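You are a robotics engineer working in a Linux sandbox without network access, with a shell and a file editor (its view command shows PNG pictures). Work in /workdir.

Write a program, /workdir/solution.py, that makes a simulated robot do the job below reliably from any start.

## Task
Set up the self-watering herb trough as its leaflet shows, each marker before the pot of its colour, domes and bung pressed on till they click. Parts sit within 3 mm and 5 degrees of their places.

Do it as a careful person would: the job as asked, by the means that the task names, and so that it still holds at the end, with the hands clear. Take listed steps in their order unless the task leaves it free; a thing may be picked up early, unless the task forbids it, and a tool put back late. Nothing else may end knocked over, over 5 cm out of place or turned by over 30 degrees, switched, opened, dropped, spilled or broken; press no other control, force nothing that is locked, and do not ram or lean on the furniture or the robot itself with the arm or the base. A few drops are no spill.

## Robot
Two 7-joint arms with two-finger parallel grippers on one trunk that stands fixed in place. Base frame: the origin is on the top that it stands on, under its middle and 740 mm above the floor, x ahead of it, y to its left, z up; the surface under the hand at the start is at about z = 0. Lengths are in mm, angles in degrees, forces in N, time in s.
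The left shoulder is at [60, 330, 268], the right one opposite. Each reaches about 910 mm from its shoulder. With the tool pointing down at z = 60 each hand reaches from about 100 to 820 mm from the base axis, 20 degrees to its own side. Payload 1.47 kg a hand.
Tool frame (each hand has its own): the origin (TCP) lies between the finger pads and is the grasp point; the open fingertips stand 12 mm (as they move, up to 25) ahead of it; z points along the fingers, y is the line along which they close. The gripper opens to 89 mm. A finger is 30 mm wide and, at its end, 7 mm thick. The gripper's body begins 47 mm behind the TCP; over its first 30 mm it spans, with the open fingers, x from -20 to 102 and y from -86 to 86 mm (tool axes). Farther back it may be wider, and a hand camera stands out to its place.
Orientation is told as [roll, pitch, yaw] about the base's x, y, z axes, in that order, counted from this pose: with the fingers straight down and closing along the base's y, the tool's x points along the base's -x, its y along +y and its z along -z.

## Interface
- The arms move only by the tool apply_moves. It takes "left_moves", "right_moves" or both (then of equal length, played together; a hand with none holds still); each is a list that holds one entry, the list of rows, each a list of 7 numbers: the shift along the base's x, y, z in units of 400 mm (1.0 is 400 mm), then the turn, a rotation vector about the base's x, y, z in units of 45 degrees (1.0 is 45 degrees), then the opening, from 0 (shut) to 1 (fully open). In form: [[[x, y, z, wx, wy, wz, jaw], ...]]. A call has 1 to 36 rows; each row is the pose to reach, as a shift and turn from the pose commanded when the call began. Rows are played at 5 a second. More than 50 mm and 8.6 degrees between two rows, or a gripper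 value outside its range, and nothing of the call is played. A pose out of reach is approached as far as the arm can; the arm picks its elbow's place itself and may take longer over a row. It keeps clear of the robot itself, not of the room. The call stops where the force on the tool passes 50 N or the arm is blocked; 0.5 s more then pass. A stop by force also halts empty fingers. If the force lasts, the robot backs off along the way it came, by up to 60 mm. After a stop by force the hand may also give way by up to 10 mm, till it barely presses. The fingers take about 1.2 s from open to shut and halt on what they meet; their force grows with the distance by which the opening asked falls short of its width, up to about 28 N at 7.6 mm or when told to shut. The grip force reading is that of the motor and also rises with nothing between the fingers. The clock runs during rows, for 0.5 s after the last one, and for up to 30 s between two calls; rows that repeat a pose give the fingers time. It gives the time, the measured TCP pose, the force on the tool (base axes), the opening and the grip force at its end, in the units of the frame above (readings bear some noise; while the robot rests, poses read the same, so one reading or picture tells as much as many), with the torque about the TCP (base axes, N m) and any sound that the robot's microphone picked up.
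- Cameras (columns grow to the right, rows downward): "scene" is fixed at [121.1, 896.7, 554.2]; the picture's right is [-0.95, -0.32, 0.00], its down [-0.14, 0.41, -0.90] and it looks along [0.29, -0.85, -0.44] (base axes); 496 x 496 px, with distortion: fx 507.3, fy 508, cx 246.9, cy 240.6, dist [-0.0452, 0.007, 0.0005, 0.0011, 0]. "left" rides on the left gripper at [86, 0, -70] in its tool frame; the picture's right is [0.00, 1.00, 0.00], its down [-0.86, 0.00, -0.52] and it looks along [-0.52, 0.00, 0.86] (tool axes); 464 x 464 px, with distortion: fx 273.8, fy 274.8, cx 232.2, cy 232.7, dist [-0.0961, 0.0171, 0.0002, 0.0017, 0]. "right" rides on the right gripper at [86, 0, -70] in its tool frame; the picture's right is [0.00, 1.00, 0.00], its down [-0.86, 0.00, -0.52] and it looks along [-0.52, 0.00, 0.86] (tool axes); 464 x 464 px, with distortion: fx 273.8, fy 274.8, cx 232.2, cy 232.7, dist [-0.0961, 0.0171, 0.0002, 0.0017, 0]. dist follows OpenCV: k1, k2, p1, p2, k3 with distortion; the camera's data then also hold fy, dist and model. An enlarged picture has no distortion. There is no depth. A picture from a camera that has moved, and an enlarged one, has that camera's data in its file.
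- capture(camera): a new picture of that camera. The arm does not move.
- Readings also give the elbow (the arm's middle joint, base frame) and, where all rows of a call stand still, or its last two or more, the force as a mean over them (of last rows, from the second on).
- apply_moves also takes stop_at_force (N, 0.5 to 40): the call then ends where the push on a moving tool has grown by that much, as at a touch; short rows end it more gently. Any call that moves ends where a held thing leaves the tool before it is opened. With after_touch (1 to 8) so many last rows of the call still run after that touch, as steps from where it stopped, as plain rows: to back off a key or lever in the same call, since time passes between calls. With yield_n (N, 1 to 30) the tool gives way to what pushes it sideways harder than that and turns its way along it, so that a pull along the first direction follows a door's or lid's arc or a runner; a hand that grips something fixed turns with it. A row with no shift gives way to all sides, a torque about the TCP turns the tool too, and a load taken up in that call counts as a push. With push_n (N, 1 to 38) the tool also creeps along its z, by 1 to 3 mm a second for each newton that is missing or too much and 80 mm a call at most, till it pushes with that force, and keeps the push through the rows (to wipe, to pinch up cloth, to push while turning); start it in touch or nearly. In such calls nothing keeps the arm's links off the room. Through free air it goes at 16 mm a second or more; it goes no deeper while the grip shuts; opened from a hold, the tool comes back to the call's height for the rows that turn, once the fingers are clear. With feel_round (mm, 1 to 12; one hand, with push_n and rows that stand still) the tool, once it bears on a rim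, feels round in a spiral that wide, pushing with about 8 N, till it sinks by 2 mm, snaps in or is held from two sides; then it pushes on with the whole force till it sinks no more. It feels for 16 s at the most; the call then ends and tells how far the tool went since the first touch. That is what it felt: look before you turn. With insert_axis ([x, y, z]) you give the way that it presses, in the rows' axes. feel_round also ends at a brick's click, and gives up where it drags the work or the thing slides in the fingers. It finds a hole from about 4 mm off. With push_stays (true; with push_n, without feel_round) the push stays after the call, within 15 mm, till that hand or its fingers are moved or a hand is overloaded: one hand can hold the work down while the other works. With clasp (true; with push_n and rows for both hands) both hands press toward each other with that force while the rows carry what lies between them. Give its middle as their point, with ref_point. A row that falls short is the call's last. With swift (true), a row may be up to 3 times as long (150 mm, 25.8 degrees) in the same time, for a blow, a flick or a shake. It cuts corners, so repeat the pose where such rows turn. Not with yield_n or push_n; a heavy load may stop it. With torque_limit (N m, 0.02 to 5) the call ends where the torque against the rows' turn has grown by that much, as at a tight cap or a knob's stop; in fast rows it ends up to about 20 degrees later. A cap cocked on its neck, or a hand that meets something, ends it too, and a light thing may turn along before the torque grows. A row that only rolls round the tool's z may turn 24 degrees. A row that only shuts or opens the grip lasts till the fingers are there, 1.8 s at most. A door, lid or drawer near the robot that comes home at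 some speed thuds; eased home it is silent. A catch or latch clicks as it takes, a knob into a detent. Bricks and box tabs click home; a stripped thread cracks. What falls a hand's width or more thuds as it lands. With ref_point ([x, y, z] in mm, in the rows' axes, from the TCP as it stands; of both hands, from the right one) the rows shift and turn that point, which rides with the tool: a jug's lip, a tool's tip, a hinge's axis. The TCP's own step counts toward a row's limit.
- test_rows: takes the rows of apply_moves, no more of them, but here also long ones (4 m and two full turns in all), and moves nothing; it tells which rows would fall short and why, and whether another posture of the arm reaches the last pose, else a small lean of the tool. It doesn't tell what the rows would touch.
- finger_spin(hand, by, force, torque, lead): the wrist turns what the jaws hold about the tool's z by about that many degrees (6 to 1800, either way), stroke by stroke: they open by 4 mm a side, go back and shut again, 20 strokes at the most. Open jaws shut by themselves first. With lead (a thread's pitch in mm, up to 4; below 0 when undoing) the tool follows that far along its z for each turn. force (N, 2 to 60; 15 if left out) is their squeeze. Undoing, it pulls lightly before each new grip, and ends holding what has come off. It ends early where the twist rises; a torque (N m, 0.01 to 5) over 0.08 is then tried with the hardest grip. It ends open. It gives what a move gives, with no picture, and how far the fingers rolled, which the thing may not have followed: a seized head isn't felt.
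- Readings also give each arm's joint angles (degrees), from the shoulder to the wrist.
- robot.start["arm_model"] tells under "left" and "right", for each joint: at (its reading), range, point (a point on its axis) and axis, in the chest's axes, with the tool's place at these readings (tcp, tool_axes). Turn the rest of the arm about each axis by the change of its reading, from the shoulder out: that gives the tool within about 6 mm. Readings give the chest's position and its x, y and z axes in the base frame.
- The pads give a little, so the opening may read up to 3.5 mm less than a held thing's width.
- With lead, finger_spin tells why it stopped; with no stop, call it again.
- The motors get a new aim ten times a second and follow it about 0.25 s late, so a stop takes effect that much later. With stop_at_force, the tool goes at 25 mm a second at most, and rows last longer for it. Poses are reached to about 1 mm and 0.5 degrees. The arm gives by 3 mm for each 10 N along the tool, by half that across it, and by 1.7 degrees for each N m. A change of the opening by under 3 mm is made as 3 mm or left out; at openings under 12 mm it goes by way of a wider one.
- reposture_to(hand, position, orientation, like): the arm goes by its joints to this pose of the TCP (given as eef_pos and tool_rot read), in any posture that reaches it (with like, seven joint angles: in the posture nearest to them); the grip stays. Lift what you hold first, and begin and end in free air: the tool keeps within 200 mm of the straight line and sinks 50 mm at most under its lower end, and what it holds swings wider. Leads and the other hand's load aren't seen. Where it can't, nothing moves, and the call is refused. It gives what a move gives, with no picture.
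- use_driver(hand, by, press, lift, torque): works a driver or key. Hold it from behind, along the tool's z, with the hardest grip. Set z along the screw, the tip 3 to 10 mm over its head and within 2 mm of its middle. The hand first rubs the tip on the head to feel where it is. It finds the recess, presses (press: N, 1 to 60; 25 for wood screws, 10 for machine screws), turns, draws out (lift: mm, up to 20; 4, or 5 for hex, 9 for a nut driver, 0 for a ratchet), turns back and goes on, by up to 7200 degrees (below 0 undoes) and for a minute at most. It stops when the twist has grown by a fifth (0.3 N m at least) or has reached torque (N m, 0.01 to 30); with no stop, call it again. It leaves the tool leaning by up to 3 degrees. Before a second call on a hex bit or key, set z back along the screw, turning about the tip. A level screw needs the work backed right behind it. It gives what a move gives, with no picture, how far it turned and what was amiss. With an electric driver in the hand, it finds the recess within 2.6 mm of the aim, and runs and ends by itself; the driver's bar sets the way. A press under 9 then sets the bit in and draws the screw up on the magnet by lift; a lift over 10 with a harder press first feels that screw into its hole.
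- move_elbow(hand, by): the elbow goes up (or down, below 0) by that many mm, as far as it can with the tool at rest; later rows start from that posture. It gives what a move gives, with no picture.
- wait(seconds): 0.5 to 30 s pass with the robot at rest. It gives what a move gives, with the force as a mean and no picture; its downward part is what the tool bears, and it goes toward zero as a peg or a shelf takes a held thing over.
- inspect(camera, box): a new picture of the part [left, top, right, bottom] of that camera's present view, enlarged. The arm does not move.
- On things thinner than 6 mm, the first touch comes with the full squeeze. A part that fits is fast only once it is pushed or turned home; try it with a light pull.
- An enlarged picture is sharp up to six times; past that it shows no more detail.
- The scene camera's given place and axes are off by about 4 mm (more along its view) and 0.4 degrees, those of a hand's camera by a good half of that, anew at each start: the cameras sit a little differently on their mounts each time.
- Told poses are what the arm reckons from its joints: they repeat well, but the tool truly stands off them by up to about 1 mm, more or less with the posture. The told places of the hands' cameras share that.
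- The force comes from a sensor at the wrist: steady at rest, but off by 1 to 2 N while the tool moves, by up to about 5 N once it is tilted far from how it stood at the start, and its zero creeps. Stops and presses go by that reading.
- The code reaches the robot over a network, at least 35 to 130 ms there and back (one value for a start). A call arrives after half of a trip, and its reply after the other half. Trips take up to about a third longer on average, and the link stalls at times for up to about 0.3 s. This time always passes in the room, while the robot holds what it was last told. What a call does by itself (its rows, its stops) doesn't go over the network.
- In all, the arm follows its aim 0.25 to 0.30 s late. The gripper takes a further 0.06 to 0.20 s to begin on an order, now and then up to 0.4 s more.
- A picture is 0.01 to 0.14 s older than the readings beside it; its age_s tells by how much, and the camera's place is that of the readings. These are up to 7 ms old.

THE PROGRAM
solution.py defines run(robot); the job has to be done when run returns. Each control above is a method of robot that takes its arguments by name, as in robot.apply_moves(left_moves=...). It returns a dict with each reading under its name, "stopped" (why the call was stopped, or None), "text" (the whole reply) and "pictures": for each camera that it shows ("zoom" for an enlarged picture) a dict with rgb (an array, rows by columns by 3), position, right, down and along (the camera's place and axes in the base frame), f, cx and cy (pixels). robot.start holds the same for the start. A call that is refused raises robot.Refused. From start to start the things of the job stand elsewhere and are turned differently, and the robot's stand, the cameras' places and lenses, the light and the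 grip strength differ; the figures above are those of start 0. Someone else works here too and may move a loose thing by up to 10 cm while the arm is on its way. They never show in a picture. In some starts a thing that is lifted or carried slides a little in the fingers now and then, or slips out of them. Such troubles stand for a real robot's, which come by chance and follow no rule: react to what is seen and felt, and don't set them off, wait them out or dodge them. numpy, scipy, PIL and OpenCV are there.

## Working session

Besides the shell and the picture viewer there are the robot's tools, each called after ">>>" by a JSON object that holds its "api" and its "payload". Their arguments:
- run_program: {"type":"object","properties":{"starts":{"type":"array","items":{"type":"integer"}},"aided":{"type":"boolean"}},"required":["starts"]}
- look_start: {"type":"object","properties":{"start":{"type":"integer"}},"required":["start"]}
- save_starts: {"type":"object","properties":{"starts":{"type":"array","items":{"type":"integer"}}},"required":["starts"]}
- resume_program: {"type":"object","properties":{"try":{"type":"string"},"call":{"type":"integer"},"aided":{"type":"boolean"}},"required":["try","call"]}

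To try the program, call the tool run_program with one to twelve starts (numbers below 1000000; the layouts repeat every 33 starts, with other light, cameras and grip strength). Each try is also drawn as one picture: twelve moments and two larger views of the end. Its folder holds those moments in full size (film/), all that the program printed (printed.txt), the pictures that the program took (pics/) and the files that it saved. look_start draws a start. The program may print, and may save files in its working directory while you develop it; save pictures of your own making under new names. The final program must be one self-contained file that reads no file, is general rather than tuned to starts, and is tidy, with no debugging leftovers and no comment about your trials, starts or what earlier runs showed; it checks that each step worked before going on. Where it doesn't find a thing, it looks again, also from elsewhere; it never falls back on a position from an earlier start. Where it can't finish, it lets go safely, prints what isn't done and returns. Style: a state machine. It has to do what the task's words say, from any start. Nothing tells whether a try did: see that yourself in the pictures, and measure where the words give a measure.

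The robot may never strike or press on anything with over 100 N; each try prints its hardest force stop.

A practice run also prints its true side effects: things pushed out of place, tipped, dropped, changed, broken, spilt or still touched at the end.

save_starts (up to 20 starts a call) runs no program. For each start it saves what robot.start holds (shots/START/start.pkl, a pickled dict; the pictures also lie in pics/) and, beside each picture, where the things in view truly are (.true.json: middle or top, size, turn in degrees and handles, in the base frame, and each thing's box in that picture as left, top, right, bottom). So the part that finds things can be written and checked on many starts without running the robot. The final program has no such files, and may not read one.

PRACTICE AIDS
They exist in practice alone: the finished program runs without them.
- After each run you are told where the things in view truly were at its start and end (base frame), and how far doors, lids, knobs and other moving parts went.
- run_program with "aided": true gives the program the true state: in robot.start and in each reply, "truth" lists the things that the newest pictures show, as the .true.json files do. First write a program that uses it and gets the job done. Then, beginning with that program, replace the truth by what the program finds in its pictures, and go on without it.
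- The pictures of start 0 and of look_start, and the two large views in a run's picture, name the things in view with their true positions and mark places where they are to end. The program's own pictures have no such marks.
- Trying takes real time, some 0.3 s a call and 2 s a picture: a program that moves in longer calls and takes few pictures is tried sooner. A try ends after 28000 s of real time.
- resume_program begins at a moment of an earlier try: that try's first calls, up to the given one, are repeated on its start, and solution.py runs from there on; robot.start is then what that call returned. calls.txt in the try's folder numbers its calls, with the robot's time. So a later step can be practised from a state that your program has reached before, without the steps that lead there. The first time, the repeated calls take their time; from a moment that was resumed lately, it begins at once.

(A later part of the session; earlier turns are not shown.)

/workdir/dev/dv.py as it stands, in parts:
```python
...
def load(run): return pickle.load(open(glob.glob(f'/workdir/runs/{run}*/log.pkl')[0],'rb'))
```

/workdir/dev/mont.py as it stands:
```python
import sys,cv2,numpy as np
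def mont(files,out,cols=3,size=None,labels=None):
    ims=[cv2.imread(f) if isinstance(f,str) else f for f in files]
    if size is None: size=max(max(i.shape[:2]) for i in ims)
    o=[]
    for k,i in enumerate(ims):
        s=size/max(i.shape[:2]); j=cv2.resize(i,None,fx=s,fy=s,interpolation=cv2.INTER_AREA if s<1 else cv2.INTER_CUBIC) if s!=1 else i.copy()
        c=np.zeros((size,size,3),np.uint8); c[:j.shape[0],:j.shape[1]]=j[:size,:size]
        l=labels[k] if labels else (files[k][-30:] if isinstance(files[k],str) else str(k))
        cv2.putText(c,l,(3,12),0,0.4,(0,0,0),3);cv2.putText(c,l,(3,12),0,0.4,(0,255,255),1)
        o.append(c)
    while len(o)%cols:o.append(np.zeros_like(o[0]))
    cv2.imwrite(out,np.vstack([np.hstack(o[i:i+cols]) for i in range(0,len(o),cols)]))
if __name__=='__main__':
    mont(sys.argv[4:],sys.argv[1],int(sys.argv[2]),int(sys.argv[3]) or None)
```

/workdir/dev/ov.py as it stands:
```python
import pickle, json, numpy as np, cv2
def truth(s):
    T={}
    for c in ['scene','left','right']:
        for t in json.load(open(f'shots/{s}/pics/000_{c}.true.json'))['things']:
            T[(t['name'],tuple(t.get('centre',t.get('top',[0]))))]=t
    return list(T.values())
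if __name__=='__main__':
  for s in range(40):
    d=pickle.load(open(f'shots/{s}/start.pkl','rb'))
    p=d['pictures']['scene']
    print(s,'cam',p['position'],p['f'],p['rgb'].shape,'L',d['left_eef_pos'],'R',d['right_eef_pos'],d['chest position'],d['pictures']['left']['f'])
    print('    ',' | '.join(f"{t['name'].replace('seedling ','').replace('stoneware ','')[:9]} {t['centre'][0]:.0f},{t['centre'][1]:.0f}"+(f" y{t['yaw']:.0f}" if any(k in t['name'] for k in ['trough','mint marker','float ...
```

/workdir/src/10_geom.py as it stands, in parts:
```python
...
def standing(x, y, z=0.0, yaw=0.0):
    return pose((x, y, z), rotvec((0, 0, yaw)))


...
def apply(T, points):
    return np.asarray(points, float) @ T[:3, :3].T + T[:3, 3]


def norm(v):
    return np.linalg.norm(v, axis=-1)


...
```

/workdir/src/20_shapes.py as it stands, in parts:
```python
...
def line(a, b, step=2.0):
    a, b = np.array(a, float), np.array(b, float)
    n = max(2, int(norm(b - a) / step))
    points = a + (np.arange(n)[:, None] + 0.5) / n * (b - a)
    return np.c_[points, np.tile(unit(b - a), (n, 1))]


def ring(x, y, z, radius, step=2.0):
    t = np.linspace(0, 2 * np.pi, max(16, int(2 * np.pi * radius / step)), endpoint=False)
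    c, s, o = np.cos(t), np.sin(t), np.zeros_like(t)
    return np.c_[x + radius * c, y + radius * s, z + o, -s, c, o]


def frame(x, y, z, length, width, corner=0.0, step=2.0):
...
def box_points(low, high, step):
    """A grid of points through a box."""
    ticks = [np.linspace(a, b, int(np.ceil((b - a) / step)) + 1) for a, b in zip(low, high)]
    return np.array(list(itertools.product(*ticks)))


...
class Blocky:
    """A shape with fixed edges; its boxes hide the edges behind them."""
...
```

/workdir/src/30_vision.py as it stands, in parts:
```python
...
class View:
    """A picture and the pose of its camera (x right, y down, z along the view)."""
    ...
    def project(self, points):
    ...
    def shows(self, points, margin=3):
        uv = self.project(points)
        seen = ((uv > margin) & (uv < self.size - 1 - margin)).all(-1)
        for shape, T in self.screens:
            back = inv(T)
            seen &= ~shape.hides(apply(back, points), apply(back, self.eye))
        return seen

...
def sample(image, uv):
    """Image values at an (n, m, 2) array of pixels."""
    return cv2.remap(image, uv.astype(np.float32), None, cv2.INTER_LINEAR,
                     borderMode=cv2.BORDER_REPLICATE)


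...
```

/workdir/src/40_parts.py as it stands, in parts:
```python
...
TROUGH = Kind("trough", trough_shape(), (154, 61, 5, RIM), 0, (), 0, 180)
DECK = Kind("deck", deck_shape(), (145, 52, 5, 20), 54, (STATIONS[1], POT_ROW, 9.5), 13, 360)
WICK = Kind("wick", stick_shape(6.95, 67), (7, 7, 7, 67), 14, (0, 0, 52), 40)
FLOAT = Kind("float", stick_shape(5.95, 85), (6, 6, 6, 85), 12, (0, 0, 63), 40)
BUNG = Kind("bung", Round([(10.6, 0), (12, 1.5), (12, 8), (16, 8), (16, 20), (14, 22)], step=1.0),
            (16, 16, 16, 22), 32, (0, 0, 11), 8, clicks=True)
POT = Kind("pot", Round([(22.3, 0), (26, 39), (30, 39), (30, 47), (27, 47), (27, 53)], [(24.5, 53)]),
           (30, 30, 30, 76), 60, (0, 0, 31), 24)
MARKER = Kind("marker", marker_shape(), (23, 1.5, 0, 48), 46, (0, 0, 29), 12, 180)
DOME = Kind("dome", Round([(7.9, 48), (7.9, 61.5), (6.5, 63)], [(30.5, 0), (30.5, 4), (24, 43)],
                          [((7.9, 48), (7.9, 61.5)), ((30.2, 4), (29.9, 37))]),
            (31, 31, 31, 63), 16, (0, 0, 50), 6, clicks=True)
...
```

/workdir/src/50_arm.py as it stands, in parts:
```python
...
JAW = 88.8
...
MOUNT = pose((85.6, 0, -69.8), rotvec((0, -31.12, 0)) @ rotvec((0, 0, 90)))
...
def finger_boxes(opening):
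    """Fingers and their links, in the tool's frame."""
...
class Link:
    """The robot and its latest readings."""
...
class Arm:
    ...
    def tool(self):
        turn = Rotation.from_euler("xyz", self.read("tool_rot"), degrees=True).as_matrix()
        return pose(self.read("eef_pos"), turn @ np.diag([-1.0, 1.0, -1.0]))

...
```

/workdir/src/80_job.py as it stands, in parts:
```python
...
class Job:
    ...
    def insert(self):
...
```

>>> {"api": "run_program", "payload": {"starts": [34,35,37,38,39,40], "aided": true}}

```text
start 34: the program ran to its end; ended at 47 s after 32 calls; force stops 0; side effects: none; picture: runs/014_start34/film.png
truly, at the start (base frame, mm): stoneware trough middle [213.0, 65.0, 27.0], turned -91.0 degrees; trough deck middle [399.0, -7.0, 10.0], turned -87.0 degrees; basil seedling pot middle [383.0, 353.0, 38.0], turned -4.0 degrees; basil marker middle [283.0, -326.0, 29.0], turned -79.0 degrees; mint seedling pot middle [309.0, 500.0, 38.0], turned 163.0 degrees; mint marker middle [252.0, -169.0, 29.0], turned -79.0 degrees; wick stick middle [188.0, 334.0, 39.0], turned -110.0 degrees; thyme seedling pot middle [387.0, 215.0, 38.0], turned -64.0 degrees; thyme marker middle [267.0, -247.0, 29.0], turned -79.0 degrees; level float middle [172.0, 287.0, 48.0], turned -110.0 degrees; seedling dome middle [493.0, -236.0, 32.0], turned -129.0 degrees; seedling dome middle [424.0, -422.0, 32.0], turned 20.0 degrees; seedling dome middle [37.0, -217.0, 32.0], turned -136.0 degrees; filler bung middle [375.0, -209.0, 11.0], turned 7.0 degrees; herb trough leaflet middle [646.0, 75.0, 133.0], turned -90.0 degrees; wick block middle [197.0, 357.0, 11.0], turned -110.0 degrees
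truly, at the end (base frame, mm): stoneware trough middle [213.0, 65.0, 27.0], turned -91.0 degrees; trough deck middle [399.0, -7.0, 10.0], turned -87.0 degrees; wick stick middle [222.0, 428.0, 39.0], turned -110.0 degrees; basil seedling pot middle [383.0, 353.0, 38.0], turned -4.0 degrees; basil marker middle [283.0, -326.0, 29.0], turned -79.0 degrees; wick stick middle [205.0, 381.0, 39.0], turned -110.0 degrees; mint seedling pot middle [309.0, 500.0, 38.0], turned 163.0 degrees; mint marker middle [252.0, -169.0, 29.0], turned -79.0 degrees; wick stick middle [188.0, 334.0, 39.0], turned -110.0 degrees; thyme seedling pot middle [387.0, 215.0, 38.0], turned -64.0 degrees; thyme marker middle [267.0, -247.0, 29.0], turned -79.0 degrees; level float middle [172.0, 287.0, 48.0], turned -110.0 degrees; seedling dome middle [493.0, -236.0, 32.0], turned -129.0 degrees; seedling dome middle [424.0, -422.0, 32.0], turned 20.0 degrees; seedling dome middle [37.0, -217.0, 32.0], turned -136.0 degrees; filler bung middle [375.0, -209.0, 11.0], turned 7.0 degrees
     l 5.0 n1  err [-0.13 -0.46 -0.1 ] [ 0.05 -0.05  0.03] F [ 0.   0.1 -0.2] M [-0.02  0.01  0.01] op 88.8 0.1 head pan, tilt: [4.8, 66.8]
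   calibrated True [-1.26  0.34 -0.41] [ 0.06  0.05 -0.22]
     r 10.2 n1  err [0.32 0.31 0.12] [ 0.05 -0.16  0.03] F [-0.1  0.1 -0.2] M [-0.02 -0.02  0.  ] op 88.8 0.1 head pan, tilt: [4.8, 66.8]
   calibrated True [ 0.27  0.61 -1.21] [-0.09 -0.1  -0.  ]
     l 12.9 n1  err [-0.1  -0.34 -0.18] [ 0.04 -0.04 -0.08] F [-0.1  0.2 -0.2] M [-0.03 -0.01  0.  ] op 0.0 23.0 head pan, tilt: [4.8, 66.8]
     l 15.9 n9  err [-0.11 -0.08  0.1 ] [-0.21  0.06 -0.1 ] F [-0.2  0.  -0.1] M [ 0.01 -0.03  0.  ] op 0.0 22.7 head pan, tilt: [4.8, 66.8]
     l 19.4 n12  err [ 0.29  0.05 -0.3 ] [ 0.2   0.11 -0.  ] F [ 0.1  0.  -0.1] M [0.02 0.02 0.  ] op 0.0 22.7 head pan, tilt: [4.8, 66.8]
     l 22.0 n7  err [-0.36  0.26  0.1 ] [-0.14  0.14  0.2 ] F [-0.1  0.  -0.1] M [ 0.   -0.01 -0.01] op 0.0 22.3 head pan, tilt: [4.8, 66.8]
     l 25.5 n12  err [-0.13  0.34  0.2 ] [ 0.09  0.04 -0.1 ] F [-0.2 -0.2 -0.3] M [ 0.04 -0.01  0.  ] op 0.0 22.6 head pan, tilt: [4.8, 66.8]
     l 27.9 n6  err [-0.04  0.16 -0.5 ] [ 0.21 -0.07  0.  ] F [-0.2  0.1  0.2] M [-0.02 -0.02  0.  ] op 0.0 22.4 head pan, tilt: [4.8, 66.8]
     r 31.2 n1  err [0.14 0.23 0.19] [ 0.04 -0.12  0.02] F [ 0.  -0.1 -0.2] M [ 0.01  0.   -0.01] op 0.0 17.6 head pan, tilt: [4.8, 66.8]
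     r 34.2 n9  err [-0.11 -0.02 -0.6 ] [-0.1   0.02 -0.1 ] F [-0.1 -0.5 -0.1] M [ 0.07 -0.02  0.  ] op 0.0 17.8 head pan, tilt: [4.8, 66.8]
     r 37.7 n12  err [0.09 0.05 0.1 ] [-0.16 -0.11  0.1 ] F [ 0.  -0.3 -0.5] M [ 0.04  0.   -0.01] op 0.0 17.5 head pan, tilt: [4.8, 66.8]
     r 40.3 n7  err [ 0.04 -0.46 -0.1 ] [ 0.    0.14 -0.2 ] F [ 0.1 -0.1 -0.3] M [ 0.02  0.01 -0.01] op 0.0 18.0 head pan, tilt: [4.8, 66.8]
     r 43.8 n12  err [-0.63  0.06 -0.5 ] [-0.09  0.04 -0.  ] F [ 0.   0.1 -0.3] M [-0.02 -0.01  0.  ] op 0.0 18.3 head pan, tilt: [4.8, 66.8]
     r 46.1 n6  err [ 0.16 -0.16 -0.3 ] [0.21 0.21 0.  ] F [ 0.  -0.3 -0.1] M [ 0.03 -0.02 -0.01] op 0.0 17.7 head pan, tilt: [4.8, 66.8]
real 48 47.1

start 35: the program ran to its end; ended at 45 s after 32 calls; force stops 0; side effects: none; picture: runs/014_start35/film.png
truly, at the start (base frame, mm): stoneware trough middle [196.0, -81.0, 27.0], turned -106.0 degrees; trough deck middle [396.0, -72.0, 10.0], turned -88.0 degrees; wick stick middle [295.0, 311.0, 39.0], turned -63.0 degrees; basil seedling pot middle [559.0, 258.0, 38.0], turned 119.0 degrees; basil marker middle [321.0, -508.0, 29.0], turned -71.0 degrees; wick stick middle [318.0, 267.0, 39.0], turned -63.0 degrees; mint marker middle [269.0, -356.0, 29.0], turned -71.0 degrees; wick stick middle [341.0, 222.0, 39.0], turned -63.0 degrees; thyme seedling pot middle [467.0, 203.0, 38.0], turned 3.0 degrees; thyme marker middle [295.0, -432.0, 29.0], turned -71.0 degrees; level float middle [364.0, 178.0, 48.0], turned -63.0 degrees; seedling dome middle [54.0, -560.0, 32.0], turned -65.0 degrees; seedling dome middle [422.0, -270.0, 32.0], turned -5.0 degrees; seedling dome middle [527.0, -470.0, 32.0], turned -71.0 degrees; filler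 bung middle [472.0, -380.0, 11.0], turned 57.0 degrees; herb trough leaflet middle [596.0, -75.0, 133.0], turned -90.0 degrees
truly, at the end (base frame, mm): stoneware trough middle [196.0, -81.0, 27.0], turned -106.0 degrees; trough deck middle [396.0, -72.0, 10.0], turned -88.0 degrees; wick stick middle [295.0, 311.0, 39.0], turned -63.0 degrees; basil seedling pot middle [559.0, 258.0, 38.0], turned 119.0 degrees; basil marker middle [321.0, -508.0, 29.0], turned -71.0 degrees; wick stick middle [318.0, 267.0, 39.0], turned -63.0 degrees; mint seedling pot middle [166.0, 433.0, 38.0], turned 6.0 degrees; mint marker middle [269.0, -356.0, 29.0], turned -71.0 degrees; wick stick middle [341.0, 222.0, 39.0], turned -63.0 degrees; thyme seedling pot middle [467.0, 203.0, 38.0], turned 3.0 degrees; thyme marker middle [295.0, -432.0, 29.0], turned -71.0 degrees; level float middle [364.0, 178.0, 48.0], turned -63.0 degrees; seedling dome middle [54.0, -560.0, 32.0], turned -65.0 degrees; seedling dome middle [422.0, -270.0, 32.0], turned -5.0 degrees; seedling dome middle [527.0, -470.0, 32.0], turned -71.0 degrees; filler bung middle [472.0, -380.0, 11.0], turned 57.0 degrees
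   calibrated True [ 0.14 -1.25 -2.86] [ 0.1  -0.1   0.01]
   calibrated True [-1.09  0.75 -0.59] [-0.06  0.14 -0.  ]
real 47 44.6

start 37: the program ran to its end; ended at 46 s after 32 calls; force stops 0; side effects: none; picture: runs/014_start37/film.png
truly, at the start (base frame, mm): stoneware trough middle [246.0, -204.0, 27.0], turned 92.0 degrees; trough deck middle [433.0, -237.0, 10.0], turned -104.0 degrees; basil seedling pot middle [560.0, 140.0, 38.0], turned -53.0 degrees; basil marker middle [256.0, -633.0, 29.0], turned -99.0 degrees; wick stick middle [240.0, 96.0, 39.0], turned -61.0 degrees; mint seedling pot middle [393.0, 9.0, 38.0], turned 158.0 degrees; mint marker middle [282.0, -475.0, 29.0], turned -99.0 degrees; wick stick middle [264.0, 52.0, 39.0], turned -61.0 degrees; thyme seedling pot middle [405.0, 176.0, 38.0], turned -170.0 degrees; thyme marker middle [269.0, -554.0, 29.0], turned -99.0 degrees; level float middle [289.0, 8.0, 48.0], turned -61.0 degrees; seedling dome middle [143.0, -559.0, 32.0], turned 56.0 degrees; seedling dome middle [370.0, -601.0, 32.0], turned -117.0 degrees; seedling dome middle [556.0, -590.0, 32.0], turned 177.0 degrees; filler bung middle [430.0, -511.0, 11.0], turned 160.0 degrees; herb trough leaflet middle [652.0, -212.0, 133.0], turned -90.0 degrees
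truly, at the end (base frame, mm): stoneware trough middle [246.0, -204.0, 27.0], turned 92.0 degrees; trough deck middle [433.0, -237.0, 10.0], turned -104.0 degrees; wick stick middle [216.0, 140.0, 39.0], turned -61.0 degrees; basil seedling pot middle [560.0, 140.0, 38.0], turned -53.0 degrees; basil marker middle [256.0, -633.0, 29.0], turned -99.0 degrees; wick stick middle [240.0, 96.0, 39.0], turned -61.0 degrees; mint seedling pot middle [393.0, 9.0, 38.0], turned 158.0 degrees; mint marker middle [282.0, -475.0, 29.0], turned -99.0 degrees; wick stick middle [264.0, 52.0, 39.0], turned -61.0 degrees; thyme seedling pot middle [405.0, 176.0, 38.0], turned -170.0 degrees; thyme marker middle [269.0, -554.0, 29.0], turned -99.0 degrees; level float middle [289.0, 8.0, 48.0], turned -61.0 degrees; seedling dome middle [143.0, -559.0, 32.0], turned 56.0 degrees; seedling dome middle [370.0, -601.0, 32.0], turned -117.0 degrees; seedling dome middle [556.0, -590.0, 32.0], turned 177.0 degrees; filler bung middle [430.0, -511.0, 11.0], turned 160.0 degrees
   calibrated True [ 0.93  0.23 -2.67] [ 0.04  0.04 -0.09]
   calibrated True [1.1  0.64 0.28] [-0.08  0.11 -0.16]
real 47 45.6

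start 38: the program ran to its end; ended at 46 s after 32 calls; force stops 0; side effects: none; picture: runs/014_start38/film.png
truly, at the start (base frame, mm): stoneware trough middle [177.0, -54.0, 27.0], turned 89.0 degrees; trough deck middle [453.0, -140.0, 10.0], turned -85.0 degrees; wick stick middle [345.0, 276.0, 39.0], turned -87.0 degrees; basil seedling pot middle [397.0, 377.0, 38.0], turned -173.0 degrees; wick stick middle [347.0, 226.0, 39.0], turned -87.0 degrees; mint seedling pot middle [250.0, 281.0, 38.0], turned -61.0 degrees; mint marker middle [218.0, -319.0, 29.0], turned -111.0 degrees; wick stick middle [350.0, 176.0, 39.0], turned -87.0 degrees; thyme seedling pot middle [548.0, 240.0, 38.0], turned -73.0 degrees; thyme marker middle [188.0, -394.0, 29.0], turned -111.0 degrees; level float middle [352.0, 126.0, 48.0], turned -87.0 degrees; seedling dome middle [527.0, -378.0, 32.0], turned -63.0 degrees; seedling dome middle [344.0, -580.0, 32.0], turned 102.0 degrees; seedling dome middle [324.0, -266.0, 32.0], turned -32.0 degrees; filler bung middle [297.0, -392.0, 11.0], turned -112.0 degrees; wick block middle [349.0, 201.0, 11.0], turned -87.0 degrees
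truly, at the end (base frame, mm): stoneware trough middle [177.0, -54.0, 27.0], turned 89.0 degrees; trough deck middle [453.0, -140.0, 10.0], turned -85.0 degrees; wick stick middle [345.0, 276.0, 39.0], turned -87.0 degrees; basil seedling pot middle [397.0, 377.0, 38.0], turned -173.0 degrees; basil marker middle [159.0, -468.0, 29.0], turned -111.0 degrees; wick stick middle [347.0, 226.0, 39.0], turned -87.0 degrees; mint seedling pot middle [250.0, 281.0, 38.0], turned -61.0 degrees; mint marker middle [218.0, -319.0, 29.0], turned -111.0 degrees; wick stick middle [350.0, 176.0, 39.0], turned -87.0 degrees; thyme seedling pot middle [548.0, 240.0, 38.0], turned -73.0 degrees; thyme marker middle [188.0, -394.0, 29.0], turned -111.0 degrees; level float middle [352.0, 126.0, 48.0], turned -87.0 degrees; seedling dome middle [527.0, -378.0, 32.0], turned -63.0 degrees; seedling dome middle [344.0, -580.0, 32.0], turned 102.0 degrees; seedling dome middle [324.0, -266.0, 32.0], turned -32.0 degrees; filler bung middle [297.0, -392.0, 11.0], turned -112.0 degrees
   calibrated True [ 0.67 -0.79 -1.68] [ 0.09 -0.01 -0.25]
   calibrated True [ 0.13 -1.18  0.82] [ 0.07  0.05 -0.02]
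real 47 45.9

start 39: the program ran to its end; ended at 45 s after 32 calls; force stops 0; side effects: none; picture: runs/014_start39/film.png
truly, at the start (base frame, mm): stoneware trough middle [109.0, -169.0, 27.0], turned 13.0 degrees; trough deck middle [368.0, -119.0, 10.0], turned -101.0 degrees; wick stick middle [169.0, 198.0, 39.0], turned -74.0 degrees; basil seedling pot middle [359.0, 100.0, 38.0], turned -51.0 degrees; basil marker middle [199.0, -555.0, 29.0], turned -96.0 degrees; wick stick middle [183.0, 150.0, 39.0], turned -74.0 degrees; mint seedling pot middle [375.0, 342.0, 38.0], turned 154.0 degrees; mint marker middle [216.0, -396.0, 29.0], turned -96.0 degrees; wick stick middle [197.0, 102.0, 39.0], turned -74.0 degrees; thyme seedling pot middle [379.0, 237.0, 38.0], turned -111.0 degrees; thyme marker middle [208.0, -475.0, 29.0], turned -96.0 degrees; level float middle [211.0, 54.0, 48.0], turned -74.0 degrees; seedling dome middle [199.0, -715.0, 32.0], turned -23.0 degrees; seedling dome middle [331.0, -493.0, 32.0], turned -140.0 degrees; seedling dome middle [398.0, -673.0, 32.0], turned 166.0 degrees; filler bung middle [313.0, -351.0, 11.0], turned -128.0 degrees
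truly, at the end (base frame, mm): stoneware trough middle [109.0, -169.0, 27.0], turned 13.0 degrees; trough deck middle [368.0, -119.0, 10.0], turned -101.0 degrees; wick stick middle [169.0, 198.0, 39.0], turned -74.0 degrees; basil seedling pot middle [359.0, 100.0, 38.0], turned -51.0 degrees; basil marker middle [199.0, -555.0, 29.0], turned -96.0 degrees; wick stick middle [183.0, 150.0, 39.0], turned -74.0 degrees; mint seedling pot middle [375.0, 342.0, 38.0], turned 154.0 degrees; mint marker middle [216.0, -396.0, 29.0], turned -96.0 degrees; wick stick middle [197.0, 102.0, 39.0], turned -74.0 degrees; thyme seedling pot middle [379.0, 237.0, 38.0], turned -111.0 degrees; thyme marker middle [208.0, -475.0, 29.0], turned -96.0 degrees; level float middle [211.0, 54.0, 48.0], turned -74.0 degrees; seedling dome middle [199.0, -715.0, 32.0], turned -23.0 degrees; seedling dome middle [331.0, -493.0, 32.0], turned -140.0 degrees; seedling dome middle [398.0, -673.0, 32.0], turned 166.0 degrees; filler bung middle [313.0, -351.0, 11.0], turned -128.0 degrees
     r 3.9 n1  err [ 0.07  0.19 -0.1 ] [-0.   -0.11 -0.05] F [ 0.2  0.  -0.3] M [0.   0.02 0.  ] op 88.8 0.1 head pan, tilt: [-19.2, 65.9]
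   calibrated True [1.47 0.15 1.77] [-0.02 -0.04  0.24]
     l 8.9 n1  err [ 0.12  0.13 -0.35] [-0.14 -0.04 -0.27] F [ 0.1 -0.1 -0.2] M [0.03 0.02 0.  ] op 88.8 0.0 head pan, tilt: [-19.2, 65.9]
   calibrated True [-0.52 -0.45  1.86] [-0.11 -0.02  0.21]
     l 11.6 n1  err [ 0.09  0.1  -0.36] [-0.11 -0.03  0.19] F [ 0.   0.  -0.2] M [0.02 0.   0.  ] op 0.0 22.8 head pan, tilt: [-19.2, 65.9]
     l 14.4 n9  err [ 0.12 -0.57 -0.1 ] [ 0.13 -0.18 -0.1 ] F [ 0.1  0.  -0.2] M [0.01 0.02 0.  ] op 0.0 22.7 head pan, tilt: [-19.2, 65.9]
     l 17.9 n12  err [-0.28  0.06  0.2 ] [ 0.11 -0.2   0.3 ] F [ 0.   0.  -0.1] M [0.   0.   0.01] op 0.0 22.6 head pan, tilt: [-19.2, 65.9]
     l 20.4 n7  err [ 0.27 -0.23 -0.1 ] [ 0.14 -0.14 -0.  ] F [ 0.2  0.  -0.1] M [0.01 0.03 0.  ] op 0.0 23.0 head pan, tilt: [-19.2, 65.9]
     l 23.9 n12  err [-0.2  -0.65  0.1 ] [-0.09 -0.04  0.  ] F [ 0.2  0.2 -0.1] M [-0.02  0.03  0.  ] op 0.0 22.8 head pan, tilt: [-19.2, 65.9]
     l 26.1 n6  err [-0.51  0.17 -0.2 ] [0.28 0.   0.  ] F [ 0.2 -0.1  0.6] M [0.02 0.04 0.01] op 0.0 22.9 head pan, tilt: [-19.2, 65.9]
     r 29.5 n1  err [-0.05 -0.26 -0.58] [-0.   -0.08 -0.04] F [ 0.   0.  -0.3] M [ 0.01 -0.01 -0.01] op 0.0 21.0 head pan, tilt: [-19.2, 65.9]
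     r 32.4 n9  err [-0.35 -0.21 -0.1 ] [ 0.2  -0.03  0.  ] F [-0.1 -0.1 -0.2] M [ 0.02 -0.04  0.  ] op 0.0 20.7 head pan, tilt: [-19.2, 65.9]
     r 35.9 n12  err [-0.34  0.07  0.4 ] [-0.22 -0.03  0.  ] F [-0.1 -0.2 -0.2] M [ 0.04 -0.02  0.  ] op 0.0 21.3 head pan, tilt: [-19.2, 65.9]
     r 38.3 n7  err [-0.29 -0.45 -0.2 ] [ 0.14 -0.14 -0.1 ] F [ 0.1 -0.1 -0.2] M [ 0.02 -0.01  0.  ] op 0.0 21.0 head pan, tilt: [-19.2, 65.9]
     r 41.8 n12  err [ 0.14 -0.03  0.1 ] [0.08 0.18 0.2 ] F [-0.1 -0.1 -0.1] M [ 0.02 -0.03 -0.01] op 0.0 20.8 head pan, tilt: [-19.2, 65.9]
     r 44.1 n6  err [ 0.02 -0.25  0.  ] [-0.07  0.35 -0.1 ] F [-0.1 -0.2 -0.2] M [ 0.04 -0.03  0.  ] op 0.0 21.3 head pan, tilt: [-19.2, 65.9]
real 44 45.0

start 40: the program ran to its end; ended at 45 s after 32 calls; force stops 0; side effects: none; picture: runs/014_start40/film.png
truly, at the start (base frame, mm): stoneware trough middle [162.0, 22.0, 27.0], turned -82.0 degrees; trough deck middle [416.0, -37.0, 10.0], turned -88.0 degrees; wick stick middle [196.0, 426.0, 39.0], turned -69.0 degrees; basil seedling pot middle [535.0, 441.0, 38.0], turned 15.0 degrees; basil marker middle [237.0, -390.0, 29.0], turned -82.0 degrees; wick stick middle [214.0, 380.0, 39.0], turned -69.0 degrees; mint seedling pot middle [369.0, 413.0, 38.0], turned -69.0 degrees; mint marker middle [214.0, -231.0, 29.0], turned -82.0 degrees; wick stick middle [232.0, 333.0, 39.0], turned -69.0 degrees; thyme seedling pot middle [374.0, 233.0, 38.0], turned 128.0 degrees; thyme marker middle [226.0, -310.0, 29.0], turned -82.0 degrees; level float middle [250.0, 286.0, 48.0], turned -69.0 degrees; seedling dome middle [467.0, -294.0, 32.0], turned -140.0 degrees; seedling dome middle [365.0, -302.0, 32.0], turned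 -10.0 degrees; seedling dome middle [88.0, -212.0, 32.0], turned -87.0 degrees; filler bung middle [313.0, 37.0, 11.0], turned 168.0 degrees
truly, at the end (base frame, mm): stoneware trough middle [162.0, 22.0, 27.0], turned -82.0 degrees; trough deck middle [416.0, -37.0, 10.0], turned -88.0 degrees; wick stick middle [196.0, 426.0, 39.0], turned -69.0 degrees; basil seedling pot middle [535.0, 441.0, 38.0], turned 15.0 degrees; basil marker middle [237.0, -390.0, 29.0], turned -82.0 degrees; wick stick middle [214.0, 380.0, 39.0], turned -69.0 degrees; mint seedling pot middle [369.0, 413.0, 38.0], turned -69.0 degrees; mint marker middle [214.0, -231.0, 29.0], turned -82.0 degrees; wick stick middle [232.0, 333.0, 39.0], turned -69.0 degrees; thyme seedling pot middle [374.0, 233.0, 38.0], turned 128.0 degrees; thyme marker middle [226.0, -310.0, 29.0], turned -82.0 degrees; level float middle [250.0, 286.0, 48.0], turned -69.0 degrees; seedling dome middle [467.0, -294.0, 32.0], turned -140.0 degrees; seedling dome middle [365.0, -302.0, 32.0], turned -10.0 degrees; seedling dome middle [88.0, -212.0, 32.0], turned -87.0 degrees; filler bung middle [313.0, 37.0, 11.0], turned 168.0 degrees
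   calibrated True [-0.36 -0.88  3.98] [-0.18  0.2   0.06]
   calibrated True [ 0.86 -0.34  2.24] [-0.06 -0.11 -0.05]
real 46 45.4
```

```bash
ls /workdir/runs
```

```text
002_start1
004_start0
005_start0
006_start0
007_start3
008_start0
008_start10
008_start17
008_start3
009_start8
010_start0
011_start0
012_start0
013_start0
014_start34
014_start35
014_start37
014_start38
014_start39
014_start40
```

```bash
cd /workdir && cat > dev/data.py <<'E'
import sys; sys.path.insert(0,'/workdir/dev')
from dv import *
import os
from ov import truth as shot_truth
NAMES={'stoneware trough':TROUGH,'trough deck':DECK,'wick stick':WICK,'level float':FLOAT,'filler bung':BUNG,'seedling dome':DOME}
def kind_of(n): return NAMES.get(n) or (POT if n.endswith('seedling pot') else MARKER if n.endswith('marker') else None)
def tpose(t): return standing(*t['centre'][:2],t['foot_top_z'][0],t['yaw'])
def fing(op): return Blocky([np.zeros((0,6))],finger_boxes(op)+[((-20,-86,-100),(58,86,-47))])
def survey_data(d):
    L=[l for l in pickle.load(open(d+'/log.pkl','rb')) if l['tag']=='survey' and 'camera' in l][:10]
    s=int(d.split('start')[1]); tr={}
    for t in [t for l in L for t in l['truth'] or []]+shot_truth(s%33): tr.setdefault((t['name'],tuple(t['centre'][:2])),t)
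    return [View(l['pic'],l['camera'],[(fing(0),l['tool'])]) for l in L],list(tr.values())
def shot_data(s):
    class R: start=pickle.load(open(f'/workdir/shots/{s}/start.pkl','rb'))
    l=Link(R); A=[Arm(l,n) for n in('left','right')]
    return [View(R.start['pictures'][a.name],a.tool@MOUNT,[(fing(JAW),a.tool)]) for a in A],shot_truth(s)
E
cat > /tmp/a.py <<'E'
import sys; sys.path.insert(0,'/workdir/dev')
from data import *
S={}
def add(k,v,pts,ref):
    pts=pts[v.shows(pts)]
    if len(pts)==0: return
    c=sample(v.rgb,v.project(pts)[None])[0].astype(float)
    S.setdefault(k,[]).append(np.log((np.median(c,0)+5)/(ref+5)))
sets=[survey_data(d) for d in sorted(glob.glob('runs/014*'))]+[shot_data(s) for s in range(40)]
for n,(V,tr) in enumerate(sets):
    refs=[]
    for v in V:
        g=box_points((100,-600,0),(550,600,0),15); g=g[v.shows(g)]
        c=sample(v.rgb,v.project(g)[None])[0].astype(float); warm=c[(c[:,0]>c[:,2]*1.15)]
        ref=np.median(warm,0); refs.append(ref)
        for q in g[::25]: add('table',v,q[None],ref)
        for t in tr:
            T=tpose(t); k=kind_of(t['name']); h=t['name'].split()[0]
            if abs(v.eye-T[:3,3])[2]/norm(v.eye-T[:3,3])<.7: continue
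            P={'pot':ring(0,0,49,27.5)[:,:3],'marker':box_points((-20,0,40),(20,0,45),5),'dome':ring(0,0,61,3)[:,:3],'bung':ring(0,0,22,8)[:,:3],'float':line((0,0,60),(0,0,85))[:,:3],'wick':line((0,0,55),(0,0,67))[:,:3],
               'deck':np.r_[line((-135,-22,8),(90,-22,8))[:,:3]],'trough':frame(0,0,53,300,114)[:,:3]}
            if k: add(k.name+(' '+h if k in(POT,MARKER) else ''),v,apply(T,P[k.name]),ref)
            if k is TROUGH: add('floor',v,apply(T,box_points((-100,-10,8),(100,10,8),20)),ref)
            if k is POT: add('soil',v,apply(T,ring(0,0,52,19)[:,:3]),ref)
            if 'leaflet' in t['name']: add('paper',v,apply(T,np.array([(x,-90+z*.51,z) for x in range(-200,200,20) for z in range(10,150,20)],float)),ref)
            if k is WICK: add('block',v,apply(T,np.array([[25,0,17.],[-25,0,17]])),ref)
    if n<6: print(np.array(refs).astype(int).tolist())
    elif n<30: print(np.array(refs).astype(int).tolist(),end=' ')
print()
M=np.array([[1/3,1/3,1/3],[1,-1,0],[.5,.5,-1]])
for k,v in sorted(S.items()):
    v=np.array(v)@M.T; print(f"{k:14s}{len(v):5d}",*[np.percentile(v[:,i],[3,50,97]) for i in range(3)])
E
python /tmp/a.py
```

```text
[[149, 123, 87], [167, 140, 101], [142, 121, 89], [151, 127, 94], [159, 132, 95], [186, 152, 106], [178, 145, 101], [184, 150, 104], [182, 148, 103], [184, 150, 104]]
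[[160, 136, 103], [172, 144, 111], [174, 149, 115], [185, 157, 122], [164, 138, 105], [194, 165, 126], [166, 142, 107], [188, 161, 122], [184, 157, 119], [169, 144, 109]]
[[174, 151, 113], [158, 135, 101], [169, 145, 113], [192, 168, 129], [176, 150, 112], [156, 135, 103], [162, 140, 106], [165, 141, 108], [166, 143, 109], [174, 150, 115]]
[[166, 134, 96], [155, 128, 94], [174, 145, 108], [180, 149, 110], [170, 138, 101], [164, 141, 104], [171, 147, 109], [168, 143, 105], [165, 141, 103], [183, 157, 116]]
[[194, 170, 130], [179, 155, 116], [172, 150, 116], [179, 155, 119], [177, 152, 114], [159, 137, 105], [143, 123, 93], [142, 122, 92], [146, 125, 95], [155, 133, 102]]
[[190, 168, 131], [178, 159, 125], [158, 143, 115], [199, 180, 143], [200, 178, 141], [158, 133, 101], [159, 134, 100], [142, 119, 89], [142, 119, 89], [161, 135, 102]]
[[155, 134, 108], [164, 144, 117]] [[178, 148, 109], [160, 133, 98]] [[165, 136, 102], [150, 125, 96]] [[193, 163, 115], [130, 107, 76]] [[166, 137, 95], [125, 99, 68]] [[179, 143, 98], [173, 141, 98]] [[178, 151, 117], [151, 132, 103]] [[169, 134, 94], [142, 125, 92]] [[197, 157, 114], [123, 102, 75]] [[163, 133, 94], [157, 129, 96]] [[166, 141, 108], [155, 132, 102]] [[152, 123, 89], [164, 136, 101]] [[235, 185, 136], [174, 149, 113]] [[143, 116, 83], [133, 111, 78]] [[156, 129, 94], [171, 143, 107]] [[209, 182, 127], [156, 127, 89]] [[150, 122, 87], [162, 135, 96]] [[163, 127, 93], [135, 109, 81]] [[177, 151, 111], [164, 137, 103]] [[126, 101, 70], [145, 118, 81]] [[149, 126, 97], [139, 120, 92]] [[162, 133, 94], [151, 123, 85]] [[149, 124, 87], [158, 134, 96]] [[166, 139, 103], [167, 141, 105]] 
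block           145 [-0.17  0.26  0.49] [-0.14 -0.04  0.03] [-0.23 -0.03  0.05]
bung             59 [-0.96 -0.74 -0.66] [-0.18 -0.16 -0.14] [-0.38 -0.35 -0.32]
deck             98 [-0.12  0.15  0.29] [-0.19 -0.17 -0.15] [-0.39 -0.37 -0.35]
dome            130 [-0.35 -0.13 -0.03] [-0.59 -0.51 -0.43] [-0.23 -0.19 -0.13]
float            42 [-0.63 -0.25  0.08] [0.4  0.64 0.87] [0.09 0.25 0.4 ]
floor            70 [-0.35 -0.03  0.18] [-0.3  -0.26 -0.23] [-0.54 -0.49 -0.45]
marker basil     43 [-0.42 -0.23  0.14] [0.17 0.38 0.49] [0.15 0.36 0.5 ]
marker mint      41 [-0.37 -0.12  0.16] [-0.81 -0.57 -0.2 ] [-0.62 -0.47 -0.18]
marker thyme     43 [-0.37  0.02  0.25] [-0.04  0.02  0.09] [0.24 0.55 0.87]
paper            19 [-0.17  0.25  0.41] [-0.14 -0.12 -0.1 ] [-0.27 -0.23 -0.21]
pot basil        57 [-0.69 -0.35 -0.1 ] [0.14 0.35 0.52] [0.16 0.37 0.51]
pot mint         62 [-0.75 -0.4  -0.09] [-1.03 -0.72 -0.48] [-0.73 -0.53 -0.27]
pot thyme        72 [-0.48 -0.26  0.06] [-0.07  0.04  0.1 ] [0.21 0.63 0.98]
soil            183 [-0.98 -0.72 -0.47] [-0.31 -0.02  0.07] [-0.23 -0.09  0.12]
table          6021 [-0.9  -0.01  0.34] [-0.32 -0.01  0.03] [-0.53 -0.01  0.05]
trough           83 [-0.27  0.03  0.26] [-0.31 -0.26 -0.21] [-0.53 -0.48 -0.4 ]
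wick            131 [0.26 0.51 0.64] [-0.21 -0.15 -0.11] [-0.42 -0.3  -0.22]
```

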